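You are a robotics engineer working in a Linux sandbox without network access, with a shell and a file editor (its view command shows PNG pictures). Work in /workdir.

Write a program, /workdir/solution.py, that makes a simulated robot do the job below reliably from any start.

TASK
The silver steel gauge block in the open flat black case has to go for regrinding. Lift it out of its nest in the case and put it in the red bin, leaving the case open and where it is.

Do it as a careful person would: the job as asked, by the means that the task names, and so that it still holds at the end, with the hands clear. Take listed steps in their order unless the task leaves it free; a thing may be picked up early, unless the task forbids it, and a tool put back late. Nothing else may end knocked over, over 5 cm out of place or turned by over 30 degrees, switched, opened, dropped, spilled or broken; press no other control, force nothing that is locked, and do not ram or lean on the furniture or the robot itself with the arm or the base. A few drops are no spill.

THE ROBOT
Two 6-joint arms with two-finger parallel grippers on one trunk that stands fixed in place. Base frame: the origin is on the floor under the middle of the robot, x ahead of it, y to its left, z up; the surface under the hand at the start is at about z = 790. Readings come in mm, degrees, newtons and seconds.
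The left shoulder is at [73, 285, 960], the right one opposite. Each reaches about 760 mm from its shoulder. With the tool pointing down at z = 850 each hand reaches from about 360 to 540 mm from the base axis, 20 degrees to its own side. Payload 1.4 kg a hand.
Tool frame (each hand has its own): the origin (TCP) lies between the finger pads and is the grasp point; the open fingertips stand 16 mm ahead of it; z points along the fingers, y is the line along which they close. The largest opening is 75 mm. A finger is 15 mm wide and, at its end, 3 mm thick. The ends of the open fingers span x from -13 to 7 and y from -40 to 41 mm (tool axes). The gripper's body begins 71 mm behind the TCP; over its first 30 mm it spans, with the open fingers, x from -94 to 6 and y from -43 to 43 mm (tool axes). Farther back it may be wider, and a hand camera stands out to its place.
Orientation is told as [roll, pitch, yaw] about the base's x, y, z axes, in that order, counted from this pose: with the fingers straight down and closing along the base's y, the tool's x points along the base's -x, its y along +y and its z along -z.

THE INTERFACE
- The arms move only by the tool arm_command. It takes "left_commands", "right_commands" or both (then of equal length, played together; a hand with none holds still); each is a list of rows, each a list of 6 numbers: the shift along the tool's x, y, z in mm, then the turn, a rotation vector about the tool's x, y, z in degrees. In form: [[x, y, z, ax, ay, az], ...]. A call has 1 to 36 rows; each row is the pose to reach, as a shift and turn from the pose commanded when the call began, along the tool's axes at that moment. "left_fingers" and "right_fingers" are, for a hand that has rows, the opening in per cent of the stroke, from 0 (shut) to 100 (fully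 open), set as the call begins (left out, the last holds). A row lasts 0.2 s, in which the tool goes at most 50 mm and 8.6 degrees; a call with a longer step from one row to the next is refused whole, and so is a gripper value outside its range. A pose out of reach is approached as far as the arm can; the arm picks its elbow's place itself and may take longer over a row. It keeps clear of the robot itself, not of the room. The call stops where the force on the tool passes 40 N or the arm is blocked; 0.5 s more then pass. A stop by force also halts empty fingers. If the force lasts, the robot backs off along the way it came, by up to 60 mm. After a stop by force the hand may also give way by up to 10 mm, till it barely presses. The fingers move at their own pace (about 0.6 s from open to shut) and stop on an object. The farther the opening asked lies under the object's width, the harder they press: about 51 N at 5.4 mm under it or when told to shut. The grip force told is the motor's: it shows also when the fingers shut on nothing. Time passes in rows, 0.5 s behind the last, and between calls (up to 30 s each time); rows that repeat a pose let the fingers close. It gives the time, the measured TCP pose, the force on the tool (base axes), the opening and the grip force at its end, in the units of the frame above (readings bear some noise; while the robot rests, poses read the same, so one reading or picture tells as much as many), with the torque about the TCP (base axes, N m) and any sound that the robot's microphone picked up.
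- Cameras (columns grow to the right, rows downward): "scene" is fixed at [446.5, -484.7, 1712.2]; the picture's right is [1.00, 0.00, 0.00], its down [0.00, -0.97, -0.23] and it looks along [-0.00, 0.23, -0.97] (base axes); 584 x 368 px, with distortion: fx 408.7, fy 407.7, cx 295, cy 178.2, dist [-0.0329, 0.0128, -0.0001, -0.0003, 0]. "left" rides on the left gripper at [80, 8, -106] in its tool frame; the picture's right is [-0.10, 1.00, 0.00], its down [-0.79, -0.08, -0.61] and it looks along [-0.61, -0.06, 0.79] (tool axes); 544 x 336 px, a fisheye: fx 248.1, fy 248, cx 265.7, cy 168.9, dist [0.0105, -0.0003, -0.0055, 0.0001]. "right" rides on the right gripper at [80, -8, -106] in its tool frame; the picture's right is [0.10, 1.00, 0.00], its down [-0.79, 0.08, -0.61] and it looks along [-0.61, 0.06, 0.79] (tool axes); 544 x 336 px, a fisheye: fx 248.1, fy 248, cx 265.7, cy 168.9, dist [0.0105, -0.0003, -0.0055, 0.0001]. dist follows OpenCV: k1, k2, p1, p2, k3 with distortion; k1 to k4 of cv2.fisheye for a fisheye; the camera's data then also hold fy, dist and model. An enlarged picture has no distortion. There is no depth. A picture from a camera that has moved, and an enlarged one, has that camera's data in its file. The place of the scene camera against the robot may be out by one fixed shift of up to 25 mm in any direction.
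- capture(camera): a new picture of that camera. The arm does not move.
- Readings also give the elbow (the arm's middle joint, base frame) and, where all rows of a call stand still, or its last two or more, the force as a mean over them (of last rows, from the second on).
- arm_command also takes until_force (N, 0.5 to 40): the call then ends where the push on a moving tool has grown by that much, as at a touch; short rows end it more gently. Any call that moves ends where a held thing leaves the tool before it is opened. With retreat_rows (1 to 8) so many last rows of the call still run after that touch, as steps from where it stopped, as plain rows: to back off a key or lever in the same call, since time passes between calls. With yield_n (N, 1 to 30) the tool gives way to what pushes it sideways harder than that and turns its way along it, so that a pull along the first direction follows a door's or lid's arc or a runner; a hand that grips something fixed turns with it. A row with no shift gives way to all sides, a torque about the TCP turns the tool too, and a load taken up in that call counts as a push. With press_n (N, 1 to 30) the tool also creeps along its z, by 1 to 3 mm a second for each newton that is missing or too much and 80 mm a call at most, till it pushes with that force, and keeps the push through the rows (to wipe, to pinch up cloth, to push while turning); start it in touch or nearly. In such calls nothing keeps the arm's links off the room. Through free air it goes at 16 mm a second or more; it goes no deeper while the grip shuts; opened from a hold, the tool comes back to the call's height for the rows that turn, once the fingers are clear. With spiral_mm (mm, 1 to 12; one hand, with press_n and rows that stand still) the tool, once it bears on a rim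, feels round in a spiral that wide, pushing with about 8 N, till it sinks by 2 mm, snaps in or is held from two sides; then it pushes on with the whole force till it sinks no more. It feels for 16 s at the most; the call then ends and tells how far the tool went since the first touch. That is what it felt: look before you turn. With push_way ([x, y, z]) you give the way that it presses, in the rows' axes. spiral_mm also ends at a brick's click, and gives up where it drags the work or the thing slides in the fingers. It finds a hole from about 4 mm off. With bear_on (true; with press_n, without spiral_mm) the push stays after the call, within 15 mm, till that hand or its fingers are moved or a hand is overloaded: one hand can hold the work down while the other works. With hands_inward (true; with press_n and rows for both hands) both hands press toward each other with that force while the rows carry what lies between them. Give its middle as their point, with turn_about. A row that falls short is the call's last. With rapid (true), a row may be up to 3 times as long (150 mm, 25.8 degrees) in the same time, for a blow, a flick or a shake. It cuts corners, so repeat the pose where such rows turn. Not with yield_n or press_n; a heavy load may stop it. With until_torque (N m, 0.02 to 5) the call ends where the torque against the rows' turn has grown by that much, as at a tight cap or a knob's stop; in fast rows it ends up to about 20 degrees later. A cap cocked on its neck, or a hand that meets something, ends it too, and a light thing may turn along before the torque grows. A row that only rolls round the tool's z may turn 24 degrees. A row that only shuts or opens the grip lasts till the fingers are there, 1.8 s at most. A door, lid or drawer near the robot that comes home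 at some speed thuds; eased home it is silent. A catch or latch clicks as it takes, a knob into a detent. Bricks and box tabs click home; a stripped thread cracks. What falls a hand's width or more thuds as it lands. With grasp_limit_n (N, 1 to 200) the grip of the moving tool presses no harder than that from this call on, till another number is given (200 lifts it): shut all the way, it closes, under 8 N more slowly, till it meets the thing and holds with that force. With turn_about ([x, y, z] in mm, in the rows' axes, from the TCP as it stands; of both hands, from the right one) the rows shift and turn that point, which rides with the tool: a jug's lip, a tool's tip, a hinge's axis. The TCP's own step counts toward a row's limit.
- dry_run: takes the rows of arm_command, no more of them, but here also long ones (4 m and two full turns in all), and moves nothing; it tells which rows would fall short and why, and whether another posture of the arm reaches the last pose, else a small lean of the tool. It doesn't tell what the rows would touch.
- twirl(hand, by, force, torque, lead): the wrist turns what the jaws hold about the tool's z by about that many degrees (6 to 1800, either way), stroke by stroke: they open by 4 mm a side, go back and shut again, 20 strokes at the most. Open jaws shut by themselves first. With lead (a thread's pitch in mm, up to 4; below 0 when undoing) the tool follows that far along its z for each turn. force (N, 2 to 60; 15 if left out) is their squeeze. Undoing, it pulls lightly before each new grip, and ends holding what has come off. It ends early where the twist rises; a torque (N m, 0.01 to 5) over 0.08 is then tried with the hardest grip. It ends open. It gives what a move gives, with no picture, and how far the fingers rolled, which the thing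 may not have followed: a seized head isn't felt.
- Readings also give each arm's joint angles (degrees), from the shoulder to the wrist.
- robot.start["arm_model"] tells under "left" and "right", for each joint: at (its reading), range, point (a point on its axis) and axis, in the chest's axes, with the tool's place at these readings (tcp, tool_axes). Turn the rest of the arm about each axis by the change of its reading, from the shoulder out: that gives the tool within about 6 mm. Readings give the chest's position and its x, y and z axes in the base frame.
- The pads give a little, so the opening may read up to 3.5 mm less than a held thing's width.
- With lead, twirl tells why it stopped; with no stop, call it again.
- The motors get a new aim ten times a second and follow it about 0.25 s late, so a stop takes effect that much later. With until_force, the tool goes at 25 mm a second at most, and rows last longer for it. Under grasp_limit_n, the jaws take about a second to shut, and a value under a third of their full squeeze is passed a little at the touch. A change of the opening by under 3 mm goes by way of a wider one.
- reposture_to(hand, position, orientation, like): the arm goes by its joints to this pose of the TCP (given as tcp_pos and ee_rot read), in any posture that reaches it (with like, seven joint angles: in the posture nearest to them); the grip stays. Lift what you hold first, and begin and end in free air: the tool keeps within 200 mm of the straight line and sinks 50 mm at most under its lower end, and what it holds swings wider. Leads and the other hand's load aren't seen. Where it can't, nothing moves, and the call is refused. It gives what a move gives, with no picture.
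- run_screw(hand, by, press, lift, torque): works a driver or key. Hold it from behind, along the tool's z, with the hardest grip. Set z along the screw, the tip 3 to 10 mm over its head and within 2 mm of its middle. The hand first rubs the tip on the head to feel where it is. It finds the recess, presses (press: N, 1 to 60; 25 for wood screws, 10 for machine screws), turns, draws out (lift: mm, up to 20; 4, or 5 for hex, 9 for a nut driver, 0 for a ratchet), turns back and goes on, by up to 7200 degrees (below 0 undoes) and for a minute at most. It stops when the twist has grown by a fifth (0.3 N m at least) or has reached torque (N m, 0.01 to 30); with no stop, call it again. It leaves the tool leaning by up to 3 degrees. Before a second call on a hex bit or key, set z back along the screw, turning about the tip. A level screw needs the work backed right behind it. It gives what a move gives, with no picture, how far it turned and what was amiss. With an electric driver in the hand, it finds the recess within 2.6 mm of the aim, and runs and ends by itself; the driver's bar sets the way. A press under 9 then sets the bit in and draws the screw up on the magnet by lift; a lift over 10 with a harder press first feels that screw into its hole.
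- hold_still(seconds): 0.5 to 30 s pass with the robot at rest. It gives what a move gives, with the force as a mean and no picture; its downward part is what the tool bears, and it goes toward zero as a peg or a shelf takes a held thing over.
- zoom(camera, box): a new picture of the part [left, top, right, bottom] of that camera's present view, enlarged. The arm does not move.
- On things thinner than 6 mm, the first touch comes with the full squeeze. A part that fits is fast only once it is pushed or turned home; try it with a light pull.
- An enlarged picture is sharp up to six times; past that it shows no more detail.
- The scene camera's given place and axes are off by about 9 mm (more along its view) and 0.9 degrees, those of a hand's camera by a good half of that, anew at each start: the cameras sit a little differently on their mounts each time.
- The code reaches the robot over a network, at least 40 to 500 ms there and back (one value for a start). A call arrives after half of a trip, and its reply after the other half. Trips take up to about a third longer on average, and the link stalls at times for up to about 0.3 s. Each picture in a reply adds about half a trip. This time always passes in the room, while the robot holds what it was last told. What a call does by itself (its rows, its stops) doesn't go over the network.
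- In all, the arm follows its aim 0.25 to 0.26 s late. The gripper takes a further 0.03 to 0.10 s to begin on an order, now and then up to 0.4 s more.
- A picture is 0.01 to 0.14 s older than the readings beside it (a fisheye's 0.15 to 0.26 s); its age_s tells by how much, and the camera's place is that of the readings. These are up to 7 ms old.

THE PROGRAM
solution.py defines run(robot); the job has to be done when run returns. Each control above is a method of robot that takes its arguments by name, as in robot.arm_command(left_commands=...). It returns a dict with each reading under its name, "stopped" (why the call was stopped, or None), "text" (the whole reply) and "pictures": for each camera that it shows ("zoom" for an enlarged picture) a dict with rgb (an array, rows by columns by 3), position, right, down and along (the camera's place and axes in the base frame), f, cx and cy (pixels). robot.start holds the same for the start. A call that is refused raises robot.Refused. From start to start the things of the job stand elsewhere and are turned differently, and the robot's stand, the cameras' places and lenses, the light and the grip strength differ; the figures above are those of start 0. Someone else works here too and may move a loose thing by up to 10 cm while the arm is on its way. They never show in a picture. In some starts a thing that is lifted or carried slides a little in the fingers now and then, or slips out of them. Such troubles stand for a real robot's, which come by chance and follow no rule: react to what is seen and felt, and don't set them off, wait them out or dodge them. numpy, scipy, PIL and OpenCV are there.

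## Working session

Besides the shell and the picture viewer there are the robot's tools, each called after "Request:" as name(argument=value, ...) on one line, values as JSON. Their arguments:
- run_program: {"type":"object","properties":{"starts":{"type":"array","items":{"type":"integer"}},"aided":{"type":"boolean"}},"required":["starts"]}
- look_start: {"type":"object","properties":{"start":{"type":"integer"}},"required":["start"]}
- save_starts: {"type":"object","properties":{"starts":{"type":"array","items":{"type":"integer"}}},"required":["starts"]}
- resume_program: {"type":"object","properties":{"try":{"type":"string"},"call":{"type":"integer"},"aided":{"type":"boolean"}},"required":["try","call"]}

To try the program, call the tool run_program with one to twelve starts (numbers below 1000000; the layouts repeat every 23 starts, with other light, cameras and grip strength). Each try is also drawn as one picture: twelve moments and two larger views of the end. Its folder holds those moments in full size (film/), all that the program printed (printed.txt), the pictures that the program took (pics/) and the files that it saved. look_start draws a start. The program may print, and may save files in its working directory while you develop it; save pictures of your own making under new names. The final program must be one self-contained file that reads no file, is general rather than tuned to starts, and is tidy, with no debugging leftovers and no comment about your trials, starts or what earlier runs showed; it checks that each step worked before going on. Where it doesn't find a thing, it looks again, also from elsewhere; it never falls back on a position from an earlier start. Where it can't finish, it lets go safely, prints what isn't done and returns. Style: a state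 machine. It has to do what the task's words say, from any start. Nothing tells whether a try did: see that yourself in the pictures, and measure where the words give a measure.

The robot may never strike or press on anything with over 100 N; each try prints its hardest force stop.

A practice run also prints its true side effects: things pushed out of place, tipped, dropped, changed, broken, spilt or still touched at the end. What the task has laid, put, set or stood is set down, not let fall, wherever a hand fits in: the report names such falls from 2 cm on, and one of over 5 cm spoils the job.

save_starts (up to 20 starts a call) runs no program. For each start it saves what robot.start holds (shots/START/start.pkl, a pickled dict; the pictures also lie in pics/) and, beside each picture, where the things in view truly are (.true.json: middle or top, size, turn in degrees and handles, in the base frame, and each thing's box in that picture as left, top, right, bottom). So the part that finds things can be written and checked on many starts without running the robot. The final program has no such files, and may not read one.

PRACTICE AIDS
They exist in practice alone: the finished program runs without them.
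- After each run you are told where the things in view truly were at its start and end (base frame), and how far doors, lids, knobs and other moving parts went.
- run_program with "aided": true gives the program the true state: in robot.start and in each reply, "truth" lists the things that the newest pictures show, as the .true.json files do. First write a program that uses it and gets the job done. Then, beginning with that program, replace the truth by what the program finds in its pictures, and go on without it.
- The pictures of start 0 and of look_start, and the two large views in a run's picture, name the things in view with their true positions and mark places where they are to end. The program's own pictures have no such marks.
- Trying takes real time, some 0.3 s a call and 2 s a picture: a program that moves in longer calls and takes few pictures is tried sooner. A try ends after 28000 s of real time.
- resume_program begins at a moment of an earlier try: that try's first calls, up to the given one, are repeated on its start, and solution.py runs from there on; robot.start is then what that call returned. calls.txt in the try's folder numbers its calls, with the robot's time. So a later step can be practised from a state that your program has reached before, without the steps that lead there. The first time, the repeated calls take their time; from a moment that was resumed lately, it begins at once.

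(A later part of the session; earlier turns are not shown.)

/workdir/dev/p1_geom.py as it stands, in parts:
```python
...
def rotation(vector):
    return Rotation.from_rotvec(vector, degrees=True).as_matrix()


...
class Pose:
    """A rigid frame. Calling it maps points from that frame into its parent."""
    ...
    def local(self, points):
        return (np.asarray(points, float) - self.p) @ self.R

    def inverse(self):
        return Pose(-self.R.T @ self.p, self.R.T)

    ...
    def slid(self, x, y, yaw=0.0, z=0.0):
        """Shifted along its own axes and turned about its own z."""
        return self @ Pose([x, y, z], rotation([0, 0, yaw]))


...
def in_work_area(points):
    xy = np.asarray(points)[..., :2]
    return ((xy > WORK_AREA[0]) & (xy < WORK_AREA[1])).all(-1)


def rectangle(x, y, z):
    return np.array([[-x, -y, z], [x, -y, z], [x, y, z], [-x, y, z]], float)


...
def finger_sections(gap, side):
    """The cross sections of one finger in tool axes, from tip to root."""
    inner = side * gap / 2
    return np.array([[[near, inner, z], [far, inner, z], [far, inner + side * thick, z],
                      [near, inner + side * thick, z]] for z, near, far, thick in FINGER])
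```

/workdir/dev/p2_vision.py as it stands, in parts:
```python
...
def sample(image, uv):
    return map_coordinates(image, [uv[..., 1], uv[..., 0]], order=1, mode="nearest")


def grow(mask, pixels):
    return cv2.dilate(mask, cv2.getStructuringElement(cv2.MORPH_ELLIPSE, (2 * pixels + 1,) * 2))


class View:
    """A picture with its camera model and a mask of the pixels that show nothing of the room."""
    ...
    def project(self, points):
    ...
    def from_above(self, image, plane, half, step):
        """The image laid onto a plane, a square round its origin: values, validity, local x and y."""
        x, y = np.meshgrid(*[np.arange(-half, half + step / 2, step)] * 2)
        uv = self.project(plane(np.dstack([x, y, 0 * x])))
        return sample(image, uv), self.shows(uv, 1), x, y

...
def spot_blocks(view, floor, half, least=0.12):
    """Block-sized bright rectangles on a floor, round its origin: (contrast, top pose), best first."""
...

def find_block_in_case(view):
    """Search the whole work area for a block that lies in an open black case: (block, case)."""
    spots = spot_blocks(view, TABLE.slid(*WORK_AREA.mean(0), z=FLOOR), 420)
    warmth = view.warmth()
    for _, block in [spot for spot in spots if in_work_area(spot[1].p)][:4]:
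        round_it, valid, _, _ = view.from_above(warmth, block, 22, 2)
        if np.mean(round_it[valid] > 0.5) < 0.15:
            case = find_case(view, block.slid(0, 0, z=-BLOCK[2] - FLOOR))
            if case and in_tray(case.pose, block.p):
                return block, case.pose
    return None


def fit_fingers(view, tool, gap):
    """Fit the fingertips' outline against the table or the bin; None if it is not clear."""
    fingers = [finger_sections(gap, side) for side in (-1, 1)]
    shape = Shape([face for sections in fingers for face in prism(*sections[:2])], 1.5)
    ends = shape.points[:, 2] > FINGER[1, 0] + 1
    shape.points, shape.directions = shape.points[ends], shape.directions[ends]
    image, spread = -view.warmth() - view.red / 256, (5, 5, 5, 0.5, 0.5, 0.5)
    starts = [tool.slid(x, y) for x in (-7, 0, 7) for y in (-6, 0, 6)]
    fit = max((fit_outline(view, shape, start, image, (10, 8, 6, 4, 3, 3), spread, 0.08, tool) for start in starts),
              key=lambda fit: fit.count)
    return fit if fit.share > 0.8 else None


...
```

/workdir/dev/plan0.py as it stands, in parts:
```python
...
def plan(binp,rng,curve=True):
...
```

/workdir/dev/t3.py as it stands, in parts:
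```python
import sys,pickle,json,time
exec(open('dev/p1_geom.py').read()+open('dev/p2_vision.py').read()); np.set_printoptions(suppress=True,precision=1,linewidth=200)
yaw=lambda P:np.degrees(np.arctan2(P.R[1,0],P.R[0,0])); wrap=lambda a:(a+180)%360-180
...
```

View /workdir/dev/a.png

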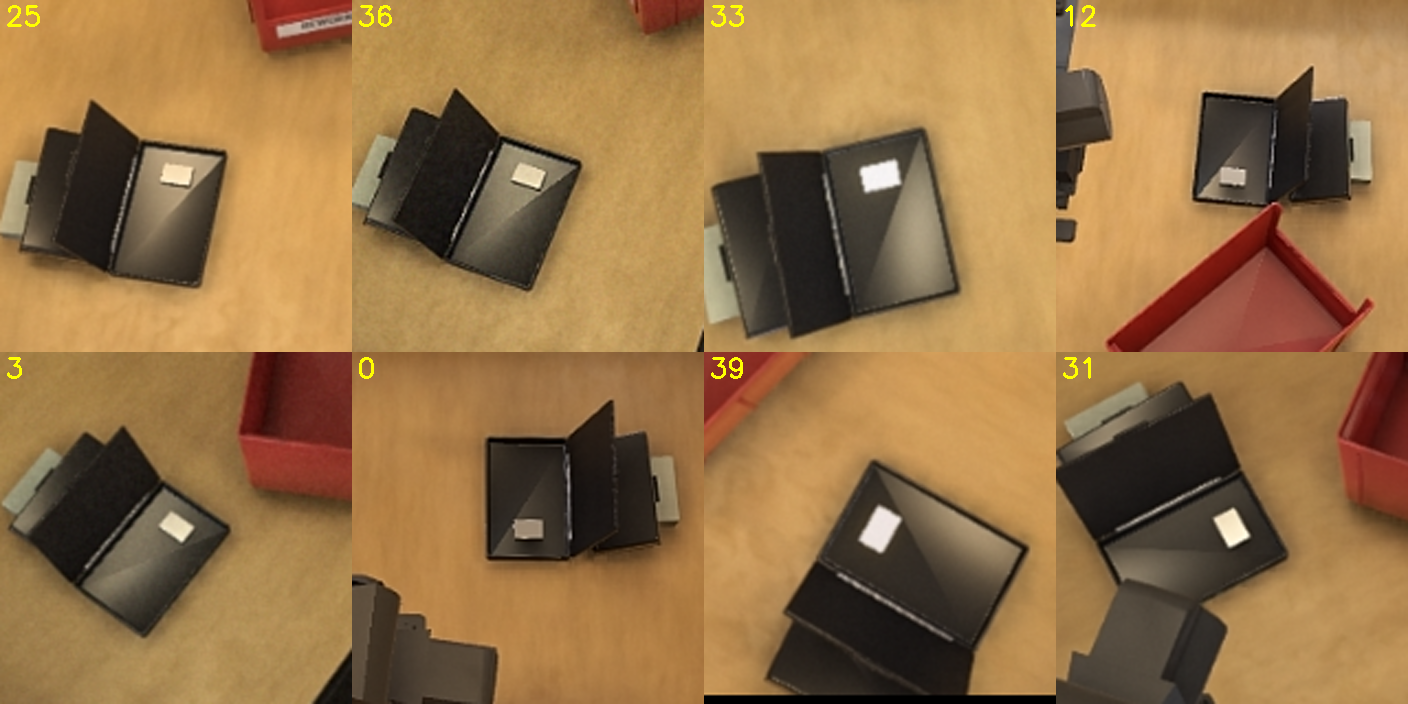

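```bash
cd /workdir; python3 - <<'E'
s=open('dev/p2_vision.py').read()
a=s.index('def find_block_in_case'); b=s.index('def fit_fingers')
s=s[:a]+'''def case_places(view):
    """Frames on the table where the case may be: at block-like spots on black, then at black patches."""
    middle, step = TABLE.slid(*WORK_AREA.mean(0)), 5
    warmth, valid, x, y = view.from_above(view.warmth(), middle, 480, step)
    red = view.from_above(view.red, middle, 480, step)[0]
    wood = valid & (warmth > 0.6)
    if not wood.any():
        return []
    black = cv2.GaussianBlur((valid & (warmth < 0.5) & (red < 0.7 * np.median(red[wood]))).astype(np.float32), (0, 0), 7)
    patch = black * (cv2.blur(wood.astype(np.float32), (61, 61)) > 0.4) * in_work_area(middle(np.dstack([x, y, 0 * x])))
    places = [block.slid(0, 0, z=-BLOCK[2] - FLOOR) for _, block in spot_blocks(view, middle.slid(0, 0, z=FLOOR), 420, 0.25)
              if sample(patch, (middle.local([block.p])[:, :2] - x[0, 0]) / step)[0] > 0.25]
    peaks = np.flatnonzero((patch > 0.5) & (patch == maximum_filter(patch, 40)))
    return places[:2] + [middle.slid(x.flat[i], y.flat[i]) for i in sorted(peaks, key=lambda i: -patch.flat[i])[:2]]


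'''+s[b:]
open('dev/p2_vision.py','w').write(s)
E
cat > dev/p3_plan.py <<'E'

# ---------------------------------------------------------------- reach and planning

ARM_BASE = np.array([60.0, -300.0, 960.0])   # on the right arm's first axis, at shoulder height
SHOULDER_OUT, UPPER_ARM, FOREARM, FOREARM_BEND, WRIST_LINK = 20.0, 264.0, 252.2, 13.8, 74.0
WRIST = np.array([-44.0, 0.0, -166.3])       # where the last two axes meet, in tool axes
DOWN = np.diag([-1.0, 1.0, -1.0])            # the tool pointing down, closing along y
PAD = np.array([2.0, 0.0, 11.0])             # the middle of the pads' hold on a low thing
NEAR = 24.0                                  # height of the last look over the grasp
RELEASE_OPENING = 12.0

Plan = namedtuple("Plan", "poses gap cost clearance")   # poses: goal to entry, in the thing's frame


def short(value, wanted):
    return np.maximum(wanted - value, 0)


def bearing(points):
    return np.degrees(np.arctan2(points[..., 1] - ARM_BASE[1], points[..., 0] - ARM_BASE[0]))


def attitude(heading, tilt, lean, roll):
    """Tool axes for fingers tilted along a heading, leant across it and rolled about themselves."""
    heading, tilt, lean, roll = np.broadcast_arrays(heading, tilt, lean, roll)
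    aim = Rotation.from_euler("ZYX", np.stack([heading, -tilt, lean], -1).reshape(-1, 3), degrees=True)
    spin = Rotation.from_euler("z", -roll.reshape(-1, 1), degrees=True)
    return (aim * spin).as_matrix().reshape(tilt.shape + (3, 3)) @ DOWN


def pose_at(stance):
    """The pose for a stance: x, y, z, then tilt, lean and roll as seen from the arm's base."""
    stance = np.asarray(stance, float)
    return Pose(stance[:3], attitude(bearing(stance), *stance[3:]))


def stance_of(pose):
    turn = Rotation.from_matrix(rotation([0, 0, -bearing(pose.p)]) @ pose.R @ DOWN)
    return np.r_[pose.p, turn.as_euler("YXZ", degrees=True) * [-1, 1, -1]]


def strain(p, R):
    """How far poses lie beyond the right arm's easy reach, roughly in mm; 0 within it."""
    wrist = p + R @ WRIST - ARM_BASE
    swing = np.arctan2(wrist[..., 1], wrist[..., 0])
    c, s, z = np.cos(swing), np.sin(swing), R[..., 2]
    pitch = np.arctan2(z[..., 0] * c + z[..., 1] * s, -z[..., 2])
    lean = np.degrees(np.arcsin(np.clip(z[..., 1] * c - z[..., 0] * s, -1, 1)))
    unrolled = -np.stack([np.cos(pitch) * c, np.cos(pitch) * s, np.sin(pitch)], -1)
    roll = np.degrees(np.arccos(np.clip((unrolled * R[..., 0]).sum(-1), -1, 1)))
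    out = np.hypot(wrist[..., 0], wrist[..., 1]) - WRIST_LINK * np.sin(pitch) - SHOULDER_OUT
    up = wrist[..., 2] + WRIST_LINK * np.cos(pitch)
    span = np.hypot(out, up)
    forearm = np.arctan2(out, up) + np.arccos(np.clip((FOREARM ** 2 + span ** 2 - UPPER_ARM ** 2)
                                                      / (2 * FOREARM * span), -1, 1))
    bend = 180 - np.degrees(pitch + forearm) - FOREARM_BEND
    return (short(502, span) + short(span, 250)
            + 3 * (short(82, abs(bend)) + short(108, roll) + short(65, abs(lean))))


def hand_spheres():
    """The shut hand as spheres in tool axes: centres, radii, and the side whose finger carries each."""
    def chain(corners, radius, side, spacing):
        points = np.vstack([np.linspace(a, b, 1 + int(np.linalg.norm(np.subtract(b, a)) / spacing), endpoint=False)
                            for a, b in zip(corners, corners[1:])])
        return np.column_stack([points, np.full(len(points), radius), np.full(len(points), side)])

    parts = [chain(np.vstack([plate, plate[0]]), 0, 0, 17) for plate in BODY]
    for side in (-1, 1):
        sections = finger_sections(0, side)
        parts.append(chain(np.vstack([sections[::-1, 3], sections[:, 2], sections[-1, 3]]), 0, side, 11))
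    parts.append(chain([(-44, 0, -85), (-44, 0, -150)], 30, 0, 18))                    # motor
    parts.append(chain([(-10, -3, -117), (80, -8, -115)], 6, 0, 13))                   # camera rod
    parts.append([(86, -8, -114, 16, 0), (-80, 0, -92, 17, 0), (*WRIST, 38, 0), (-44, 0, -200, 40, 0)])
    spheres = np.vstack(parts).astype(np.float32)
    return spheres[:, :3], spheres[:, 3], spheres[:, 4:] * np.float32([0, 0.5, 0])


HAND, HAND_RADII, HAND_PER_GAP = hand_spheres()
FINGERTIPS = HAND[:, 2] > 15


def placed(points, p, R, frame):
    """Tool points at many poses, in a frame's axes."""
    turn = np.swapaxes(frame.R.T @ R, -1, -2).astype(np.float32)
    return points.astype(np.float32) @ turn + frame.local(p)[..., None, :].astype(np.float32)


def corner_distance(*beyond):
    """Signed distance to the solid in which all the given coordinates are negative."""
    outside = np.sqrt(sum(np.maximum(b, 0) ** 2 for b in beyond))
    return outside + np.minimum(np.maximum.reduce(beyond), 0)


def outside_bin(points):
    x, y, z = np.moveaxis(points, -1, 0)
    return corner_distance(abs(x) - BIN_RIM[0], abs(y) - BIN_RIM[1], z - BIN_HEIGHT)


def inside_bin(points):
    x, y, z = np.moveaxis(points, -1, 0)
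    top, side, front = z - BIN_HEIGHT, BIN_INSIDE[0] - abs(x), BIN_INSIDE[1] + y
    return np.minimum.reduce([corner_distance(np.minimum(side, BIN_INSIDE[1] - BIN_LEDGE - y), top),
                              corner_distance(front, z - BIN_FRONT),
                              corner_distance(front - BIN_LEDGE, side - BIN_LEDGE, top)])


def outside_lid(points):
    x, y, z = np.moveaxis(points, -1, 0)
    return corner_distance(abs(x) - LID_LENGTH / 2 - 3, abs(y) - TRAY[1], abs(z + 5) - 6)


def outside_tray_wall(points):
    x, y, z = np.moveaxis(points, -1, 0)
    across = corner_distance(abs(x) - TRAY[0], abs(y) - TRAY[1])
    return corner_distance(abs(across + TRAY_WALL / 2) - TRAY_WALL / 2, z - TRAY[2])


def minimise(cost, seeds, spread, rounds=22):
    """Cross-entropy search from each seed; cost takes one parameter set a row."""
    rng, results = np.random.default_rng(0), []
    for mean in np.array(seeds, float):
        covariance = np.diag(np.square(spread, dtype=float))
        for _ in range(rounds):
            trials = rng.multivariate_normal(mean, covariance, 160)
            elite = trials[np.argsort(cost(trials))[:24]]
            covariance = 0.6 * covariance + 0.4 * (elite - mean).T @ (elite - mean) / len(elite)
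            mean = elite.mean(0)
        results.append(mean)
    results = np.array(results)
    return results[np.argmin(cost(results))]


def plan_vantage(lens, points, nearest):
    """A pose in free air from which the hand camera has the points in clear view, from above.

    lens is a hand view set in tool axes; nearest is the least distance wanted from the points.
    """
    free = np.pad(grow(lens.hidden, 10)[15:-15, 15:-15] < 0.5, 15)
    depth = cv2.distanceTransform((~free).astype(np.uint8), cv2.DIST_L2, 3)
    middle = points.mean(0)

    def cost(X):
        p, R = X[:, :3], attitude(bearing(X), *X[:, 3:].T)
        uv = lens.project((points - p[:, None]) @ R)
        unseen = sample(depth, uv) + np.linalg.norm(uv - np.clip(uv, 0, [lens.width, lens.height]), axis=-1)
        sight = p + R @ lens.pose.p - middle
        distance = np.linalg.norm(sight, axis=1)
        return (5 * strain(p, R) + 5 * short(p[:, 2], TRAVEL_Z + 10) + unseen.mean(1) + 0.1 * abs(distance - nearest)
                + 0.3 * np.degrees(np.arccos(sight[:, 2] / distance)) + 0.15 * abs(X[:, 4:]).sum(1) + short(40, abs(X[:, 3])))

    return pose_at(minimise(cost, [[middle[0] - 90, middle[1], TRAVEL_Z + 25, 15, 0, 0]], [50, 40, 25, 10, 8, 15], 30))


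def plan_grasp(block, case, bin_pose):
    """The best way down to the block: it is pinched across a side, the hand tilted clear of lid and bin."""
    shares = np.r_[0, np.linspace(0, 1, 7)]
    rise = np.r_[0, np.linspace(NEAR, TRAVEL_Z - block.p[2] - 8, 7)]

    def plan_for(heading, width):
        def path(X):
            tilt, lean, along, slack, back, aside, more_tilt = X.T[..., None]
            R = attitude(0, tilt + shares * more_tilt, lean, 0)
            points = HAND + HAND_PER_GAP * (width + 2 * slack[..., None])
            p = np.stack([along - R[:, :1, 0] @ PAD + shares * back, shares * aside - R[:, :1, 1] @ PAD,
                          rise - BLOCK[2] - (points[:, FINGERTIPS] * R[:, :1, 2]).sum(-1).min(1, keepdims=True)], -1)
            turn = rotation([0, 0, heading])
            return p @ turn.T, turn @ R, points[:, None]

        def rate(X):
            p, R, points = path(X)
            p, R = block(p), block.R @ R

            def room(distance, frame):
                return (distance(placed(points, p, R, frame)) - HAND_RADII).min((1, 2))

            tall = room(outside_bin, bin_pose)
            low = X[:, 3]
            if case:
                tall = np.minimum(tall, room(outside_lid, case @ LID))
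                low = np.minimum(low, room(outside_tray_wall, case))
            tall = np.minimum(tall, room(lambda q: q[..., 2] + BLOCK[2] + 50 * (HAND[:, 2] > -20), block))
            cost = (5 * strain(p, R).max(1) + short(tall, 22) + 6 * short(tall, 8) + 2 * short(low, 9) + 6 * short(low, 2)
                    + abs(X) @ [0.2, 2, 0.8, 0, 0.02, 0.02, 0.1] + short(9, X[:, 3]) + 0.5 * (width - BLOCK[1]))
            return cost, np.minimum(tall, low)

        best = minimise(lambda X: rate(X)[0], [[25, 0, 0, 6, -40, 0, 0]], [14, 3, 3, 2, 35, 35, 6])[None]
        (p,), (R,), _ = path(best)
        return Plan([Pose(*pose) for pose in zip(p, R)], width + 2 * best[0, 3], *np.ravel(rate(best)))

    outward = block.R.T @ (block.p - ARM_BASE)
    headings = [h for h in (0, 90, 180, 270) if (rotation([0, 0, -h]) @ outward)[0] > -0.4 * np.linalg.norm(outward)]
    return min((plan_for(h, BLOCK[0] if h % 180 else BLOCK[1]) for h in headings), key=lambda plan: plan.cost)


def plan_release(bin_pose, held, gap):
    """The best way into the bin, down to where the held block (its top, in tool axes) meets the floor."""
    block = held(np.vstack([rectangle(*BLOCK[:2] / 2, z) for z in (0, -BLOCK[2])]))
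    points = np.vstack([HAND + HAND_PER_GAP * (gap + RELEASE_OPENING), block])
    radii = np.r_[HAND_RADII, np.zeros(len(block))].astype(np.float32)
    lowest = np.vstack([(HAND + HAND_PER_GAP * gap)[FINGERTIPS], block])
    outward = bin_pose.R.T @ (bin_pose.p - ARM_BASE)
    heading, shares = np.degrees(np.arctan2(outward[1], outward[0])), np.linspace(0, 1, 8)

    def path(X):
        x, y, above, tilt, lean, roll, dx, dy, more_tilt, more_lean = X.T[..., None]
        R = attitude(heading, tilt + shares * more_tilt, lean + shares * more_lean, roll)
        z = FLOOR + np.maximum(above, 0) - (R[:, 0, 2] @ lowest.T).min(1, keepdims=True)
        return np.stack([x + shares * dx, y + shares * dy, z + shares * (TRAVEL_Z - TABLE_Z - z)], -1), R

    def rate(X):
        p, R = path(X)
        room = (inside_bin(placed(points, p, R, Pose())) - radii).min(-1)
        fall = p[:, 0, 2] + R[:, 0, 2] @ block.mean(0) - FLOOR - BLOCK[2] / 2
        cost = (5 * strain(bin_pose(p), bin_pose.R @ R).max(1) + 6 * short(room.min(1), 8) + short(room.min(1), 22)
                + 0.3 * short(room, 25).mean(1) + 0.4 * fall + 2 * short(14, fall)
                + abs(X) @ [0, 0.01, 0.4, 0, 0.08, 0.02, 0.02, 0.02, 0.05, 0.05])
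        return cost, room.min(1)

    seeds = [[0, 0, 0, 20, 0, roll, 0, 0, 5, 0] for roll in (-90, -45, 0, 45, 90)]
    best = minimise(lambda X: rate(X)[0], seeds, [25, 40, 6, 12, 10, 20, 25, 25, 8, 6])[None]
    (p,), (R,) = path(best)
    return Plan([Pose(*pose) for pose in zip(p, R)], gap + RELEASE_OPENING, *np.ravel(rate(best)))

E
cat > dev/t4.py <<'E'
import sys,pickle,json,time
exec(''.join(open(f'dev/{n}.py').read() for n in('p1_geom','p2_vision','p3_plan'))); np.set_printoptions(suppress=True,precision=0,linewidth=200)
for i in range(23):
    s=pickle.load(open(f'shots/{i}/start.pkl','rb')); T={t['name']:t for t in json.load(open(f'shots/{i}/pics/000_scene.true.json'))['things'] if 'centre' in t}
    b=T['gauge block']['centre']; block=Pose(b[:2]+[803]); case=Pose([b[0],b[1]+38,790]); B=Pose(T['rework bin']['centre'][:2]+[790],rotation([0,0,T['rework bin']['yaw']]))
    t=time.time(); g=plan_grasp(block,case,B); t1=time.time(); r=plan_release(B,g.poses[0].inverse(),20); t2=time.time()
    print(i,'G c%.0f clr%.1f gap%.1f'%(g.cost,g.clearance,g.gap),stance_of(block@g.poses[0]),stance_of(block@g.poses[-1]),'R c%.0f clr%.0f'%(r.cost,r.clearance),stance_of(B@r.poses[0]),r.poses[0].p,'%.1f %.1f'%(t1-t,t2-t1))
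for i in range(40):
    s=pickle.load(open(f'shots/{i}/start.pkl','rb')); T={t['name']:t for t in json.load(open(f'shots/{i}/pics/000_scene.true.json'))['things'] if 'centre' in t}
    print(i,[int(np.linalg.norm((p.p-T['gauge block']['centre'])[:2])) for p in case_places(View(s['pictures']['scene']))],end='; ')
E
python3 dev/t4.py
```

```text
0 G c11 clr6.6 gap33.3 [ 546. -118.  811.   30.  -11.   18.] [ 544. -118.  965.   30.  -10.   18.] R c7 clr23 [ 474. -443.  820.   -8.    8.   47.] [-0. 22. 30.] 1.6 1.6
1 G c12 clr6.6 gap33.3 [ 596. -118.  811.   31.  -10.   16.] [ 582. -120.  965.   32.  -10.   16.] R c11 clr19 [ 658. -394.  819.   22.   11.  -93.] [ 24. -18.  29.] 1.7 1.3
2 G c11 clr6.6 gap33.3 [ 596. -168.  811.   31.   -7.   12.] [ 593. -169.  965.   31.   -7.   12.] R c4 clr23 [ 511. -429.  817.   12.  -10.   52.] [ -3. -21.  27.] 1.4 1.3
3 G c12 clr6.6 gap33.3 [ 596. -118.  811.   31.  -10.   16.] [ 584. -120.  965.   32.  -10.   16.] R c11 clr17 [ 590. -385.  812.   21.  -22.   49.] [  2. -61.  22.] 1.3 1.3
4 G c11 clr6.6 gap33.3 [ 546. -118.  811.   30.  -11.   18.] [ 544. -118.  965.   30.  -10.   18.] R c7 clr18 [ 506. -361.  812.   32.    4.   -9.] [ -2. -64.  22.] 1.3 1.4
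5 G c12 clr6.6 gap33.3 [ 596. -118.  811.   31.  -10.   16.] [ 583. -119.  965.   32.  -10.   16.] R c18 clr13 [ 696. -322.  821.   28.    5. -101.] [ 27. -14.  31.] 1.4 1.3
6 G c12 clr6.6 gap33.3 [ 596. -118.  811.   31.  -10.   16.] [ 582. -120.  965.   32.  -10.   16.] R c11 clr19 [ 655. -350.  819.   22.   -9.   86.] [-23. -49.  29.] 1.4 1.3
7 G c11 clr6.6 gap33.3 [ 596. -168.  811.   31.   -7.   12.] [ 593. -169.  965.   31.   -7.   12.] R c6 clr23 [ 508. -471.  817.    2.   13.  -88.] [  2. -14.  27.] 1.3 1.2
8 G c11 clr6.6 gap33.3 [ 546. -118.  811.   30.  -11.   18.] [ 545. -118.  965.   30.  -11.   18.] R c4 clr24 [ 487. -350.  816.   13.   10.  -45.] [ 2. -6. 26.] 1.3 1.3
9 G c12 clr6.6 gap33.3 [ 596. -118.  811.   31.  -10.   16.] [ 582. -120.  965.   32.  -10.   16.] R c6 clr23 [ 565. -438.  817.    6.  -13.   83.] [ -4. -20.  27.] 1.4 1.3
10 G c11 clr6.6 gap33.3 [ 546. -118.  811.   30.  -11.   18.] [ 544. -118.  965.   30.  -10.   18.] R c6 clr24 [ 468. -401.  818.   -1.   -4.  110.] [ -0. -21.  28.] 1.4 1.3
11 G c14 clr6.6 gap33.3 [ 596. -118.  811.   29.   -9.   16.] [ 576. -115.  965.   31.  -11.   17.] R c7 clr23 [ 491. -327.  820.   -8.   -8.  -45.] [ 0. 21. 30.] 1.3 1.2
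12 G c11 clr6.6 gap33.3 [ 546. -118.  811.   30.  -11.   18.] [ 546. -118.  965.   30.  -11.   18.] R c10 clr18 [ 616. -279.  812.   28.   21.  -39.] [ -4. -65.  22.] 1.4 1.5
13 G c11 clr6.6 gap33.3 [ 546. -118.  811.   30.  -11.   18.] [ 544. -118.  965.   30.  -10.   18.] R c7 clr23 [ 448. -455.  820.   -4.  -10.  -65.] [-1. 21. 30.] 1.6 1.4
14 G c11 clr6.6 gap33.3 [ 546. -168.  811.   31.   -8.   13.] [ 547. -169.  965.   31.   -8.   13.] R c6 clr23 [ 513. -391.  819.   -0.    2. -111.] [  1. -21.  29.] 1.6 1.5
15 G c12 clr6.6 gap33.3 [ 596. -118.  811.   31.  -10.   16.] [ 582. -120.  965.   32.  -10.   16.] R c4 clr23 [ 540. -371.  816.   11.  -12.   53.] [ -1. -12.  26.] 1.5 1.3
16 G c11 clr6.6 gap33.3 [ 596. -168.  811.   31.   -7.   12.] [ 593. -169.  965.   31.   -7.   12.] R c2 clr23 [ 504. -359.  816.   17.   -1.    6.] [-1. -7. 26.] 1.4 1.3
17 G c11 clr6.6 gap33.3 [ 546. -118.  811.   30.  -11.   18.] [ 544. -118.  965.   30.  -10.   18.] R c6 clr24 [ 467. -328.  820.  -11.    2.   19.] [-1. 19. 30.] 1.4 1.3
18 G c13 clr6.6 gap33.3 [ 645. -118.  811.   35.  -10.   14.] [ 613. -120.  965.   38.  -11.   14.] R c4 clr23 [ 538. -416.  817.   15.    9.  -41.] [  3. -23.  27.] 1.3 1.3
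19 G c18 clr6.6 gap33.4 [ 597. -118.  811.   27.   -9.   17.] [ 592. -113.  965.   35.  -11.   16.] R c4 clr24 [ 504. -310.  815.   11.   11.  -49.] [  1. -13.  25.] 1.3 1.3
20 G c11 clr6.6 gap33.3 [ 546. -118.  811.   30.  -11.   18.] [ 544. -118.  965.   30.  -10.   18.] R c8 clr20 [ 627. -337.  817.   23.   -4.  -26.] [ 15. -62.  27.] 1.3 1.3
21 G c11 clr6.6 gap33.3 [ 546. -168.  811.   31.   -8.   13.] [ 546. -168.  965.   31.   -8.   13.] R c3 clr23 [ 550. -368.  816.   16.   -4.   22.] [ -2. -34.  26.] 1.4 1.3
22 G c11 clr6.6 gap33.3 [ 546. -168.  811.   31.   -8.   13.] [ 548. -167.  965.   31.   -8.   13.] R c2 clr24 [ 516. -408.  816.   17.   -0.   -0.] [  1. -10.  26.] 1.3 1.3
0 [29, 139, 249, 50]; 1 [15, 141, 55, 260]; 2 [37, 139, 83, 376]; 3 [29, 183, 397, 122]; 4 [9, 160, 87, 231]; 5 [19, 155, 83, 287]; 6 [33, 283, 85, 287]; 7 [23, 144, 492, 83]; 8 [28, 191, 104, 188]; 9 [34, 181, 94, 595]; 10 [13, 157, 69, 437]; 11 [18, 141, 76, 369]; 12 [29, 175, 86, 194]; 13 [13, 528, 77, 272]; 14 [13, 313, 80]; 15 [15, 159, 72, 286]; 16 [28, 179, 92, 277]; 17 [11, 155, 87, 200]; 18 [15, 565, 46, 530]; 19 [13, 162, 90, 236]; 20 [15, 151, 229, 79]; 21 [7, 346, 72]; 22 [33, 121, 54]; 23 [31, 147, 485, 65]; 24 [12, 142, 319, 72]; 25 [185, 29, 119, 429]; 26 [7, 173, 82, 223]; 27 [45, 50, 422]; 28 [14, 139, 64, 323]; 29 [13, 164, 86, 358]; 30 [29, 160, 101, 215]; 31 [13, 319, 64]; 32 [30, 139, 76, 309]; 33 [24, 141, 61, 475]; 34 [11, 393, 69, 282]; 35 [27, 161, 67, 391]; 36 [44, 178, 558, 110]; 37 [3, 156, 77, 205]; 38 [14, 145, 66, 333]; 39 [28, 89, 267]; 
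```

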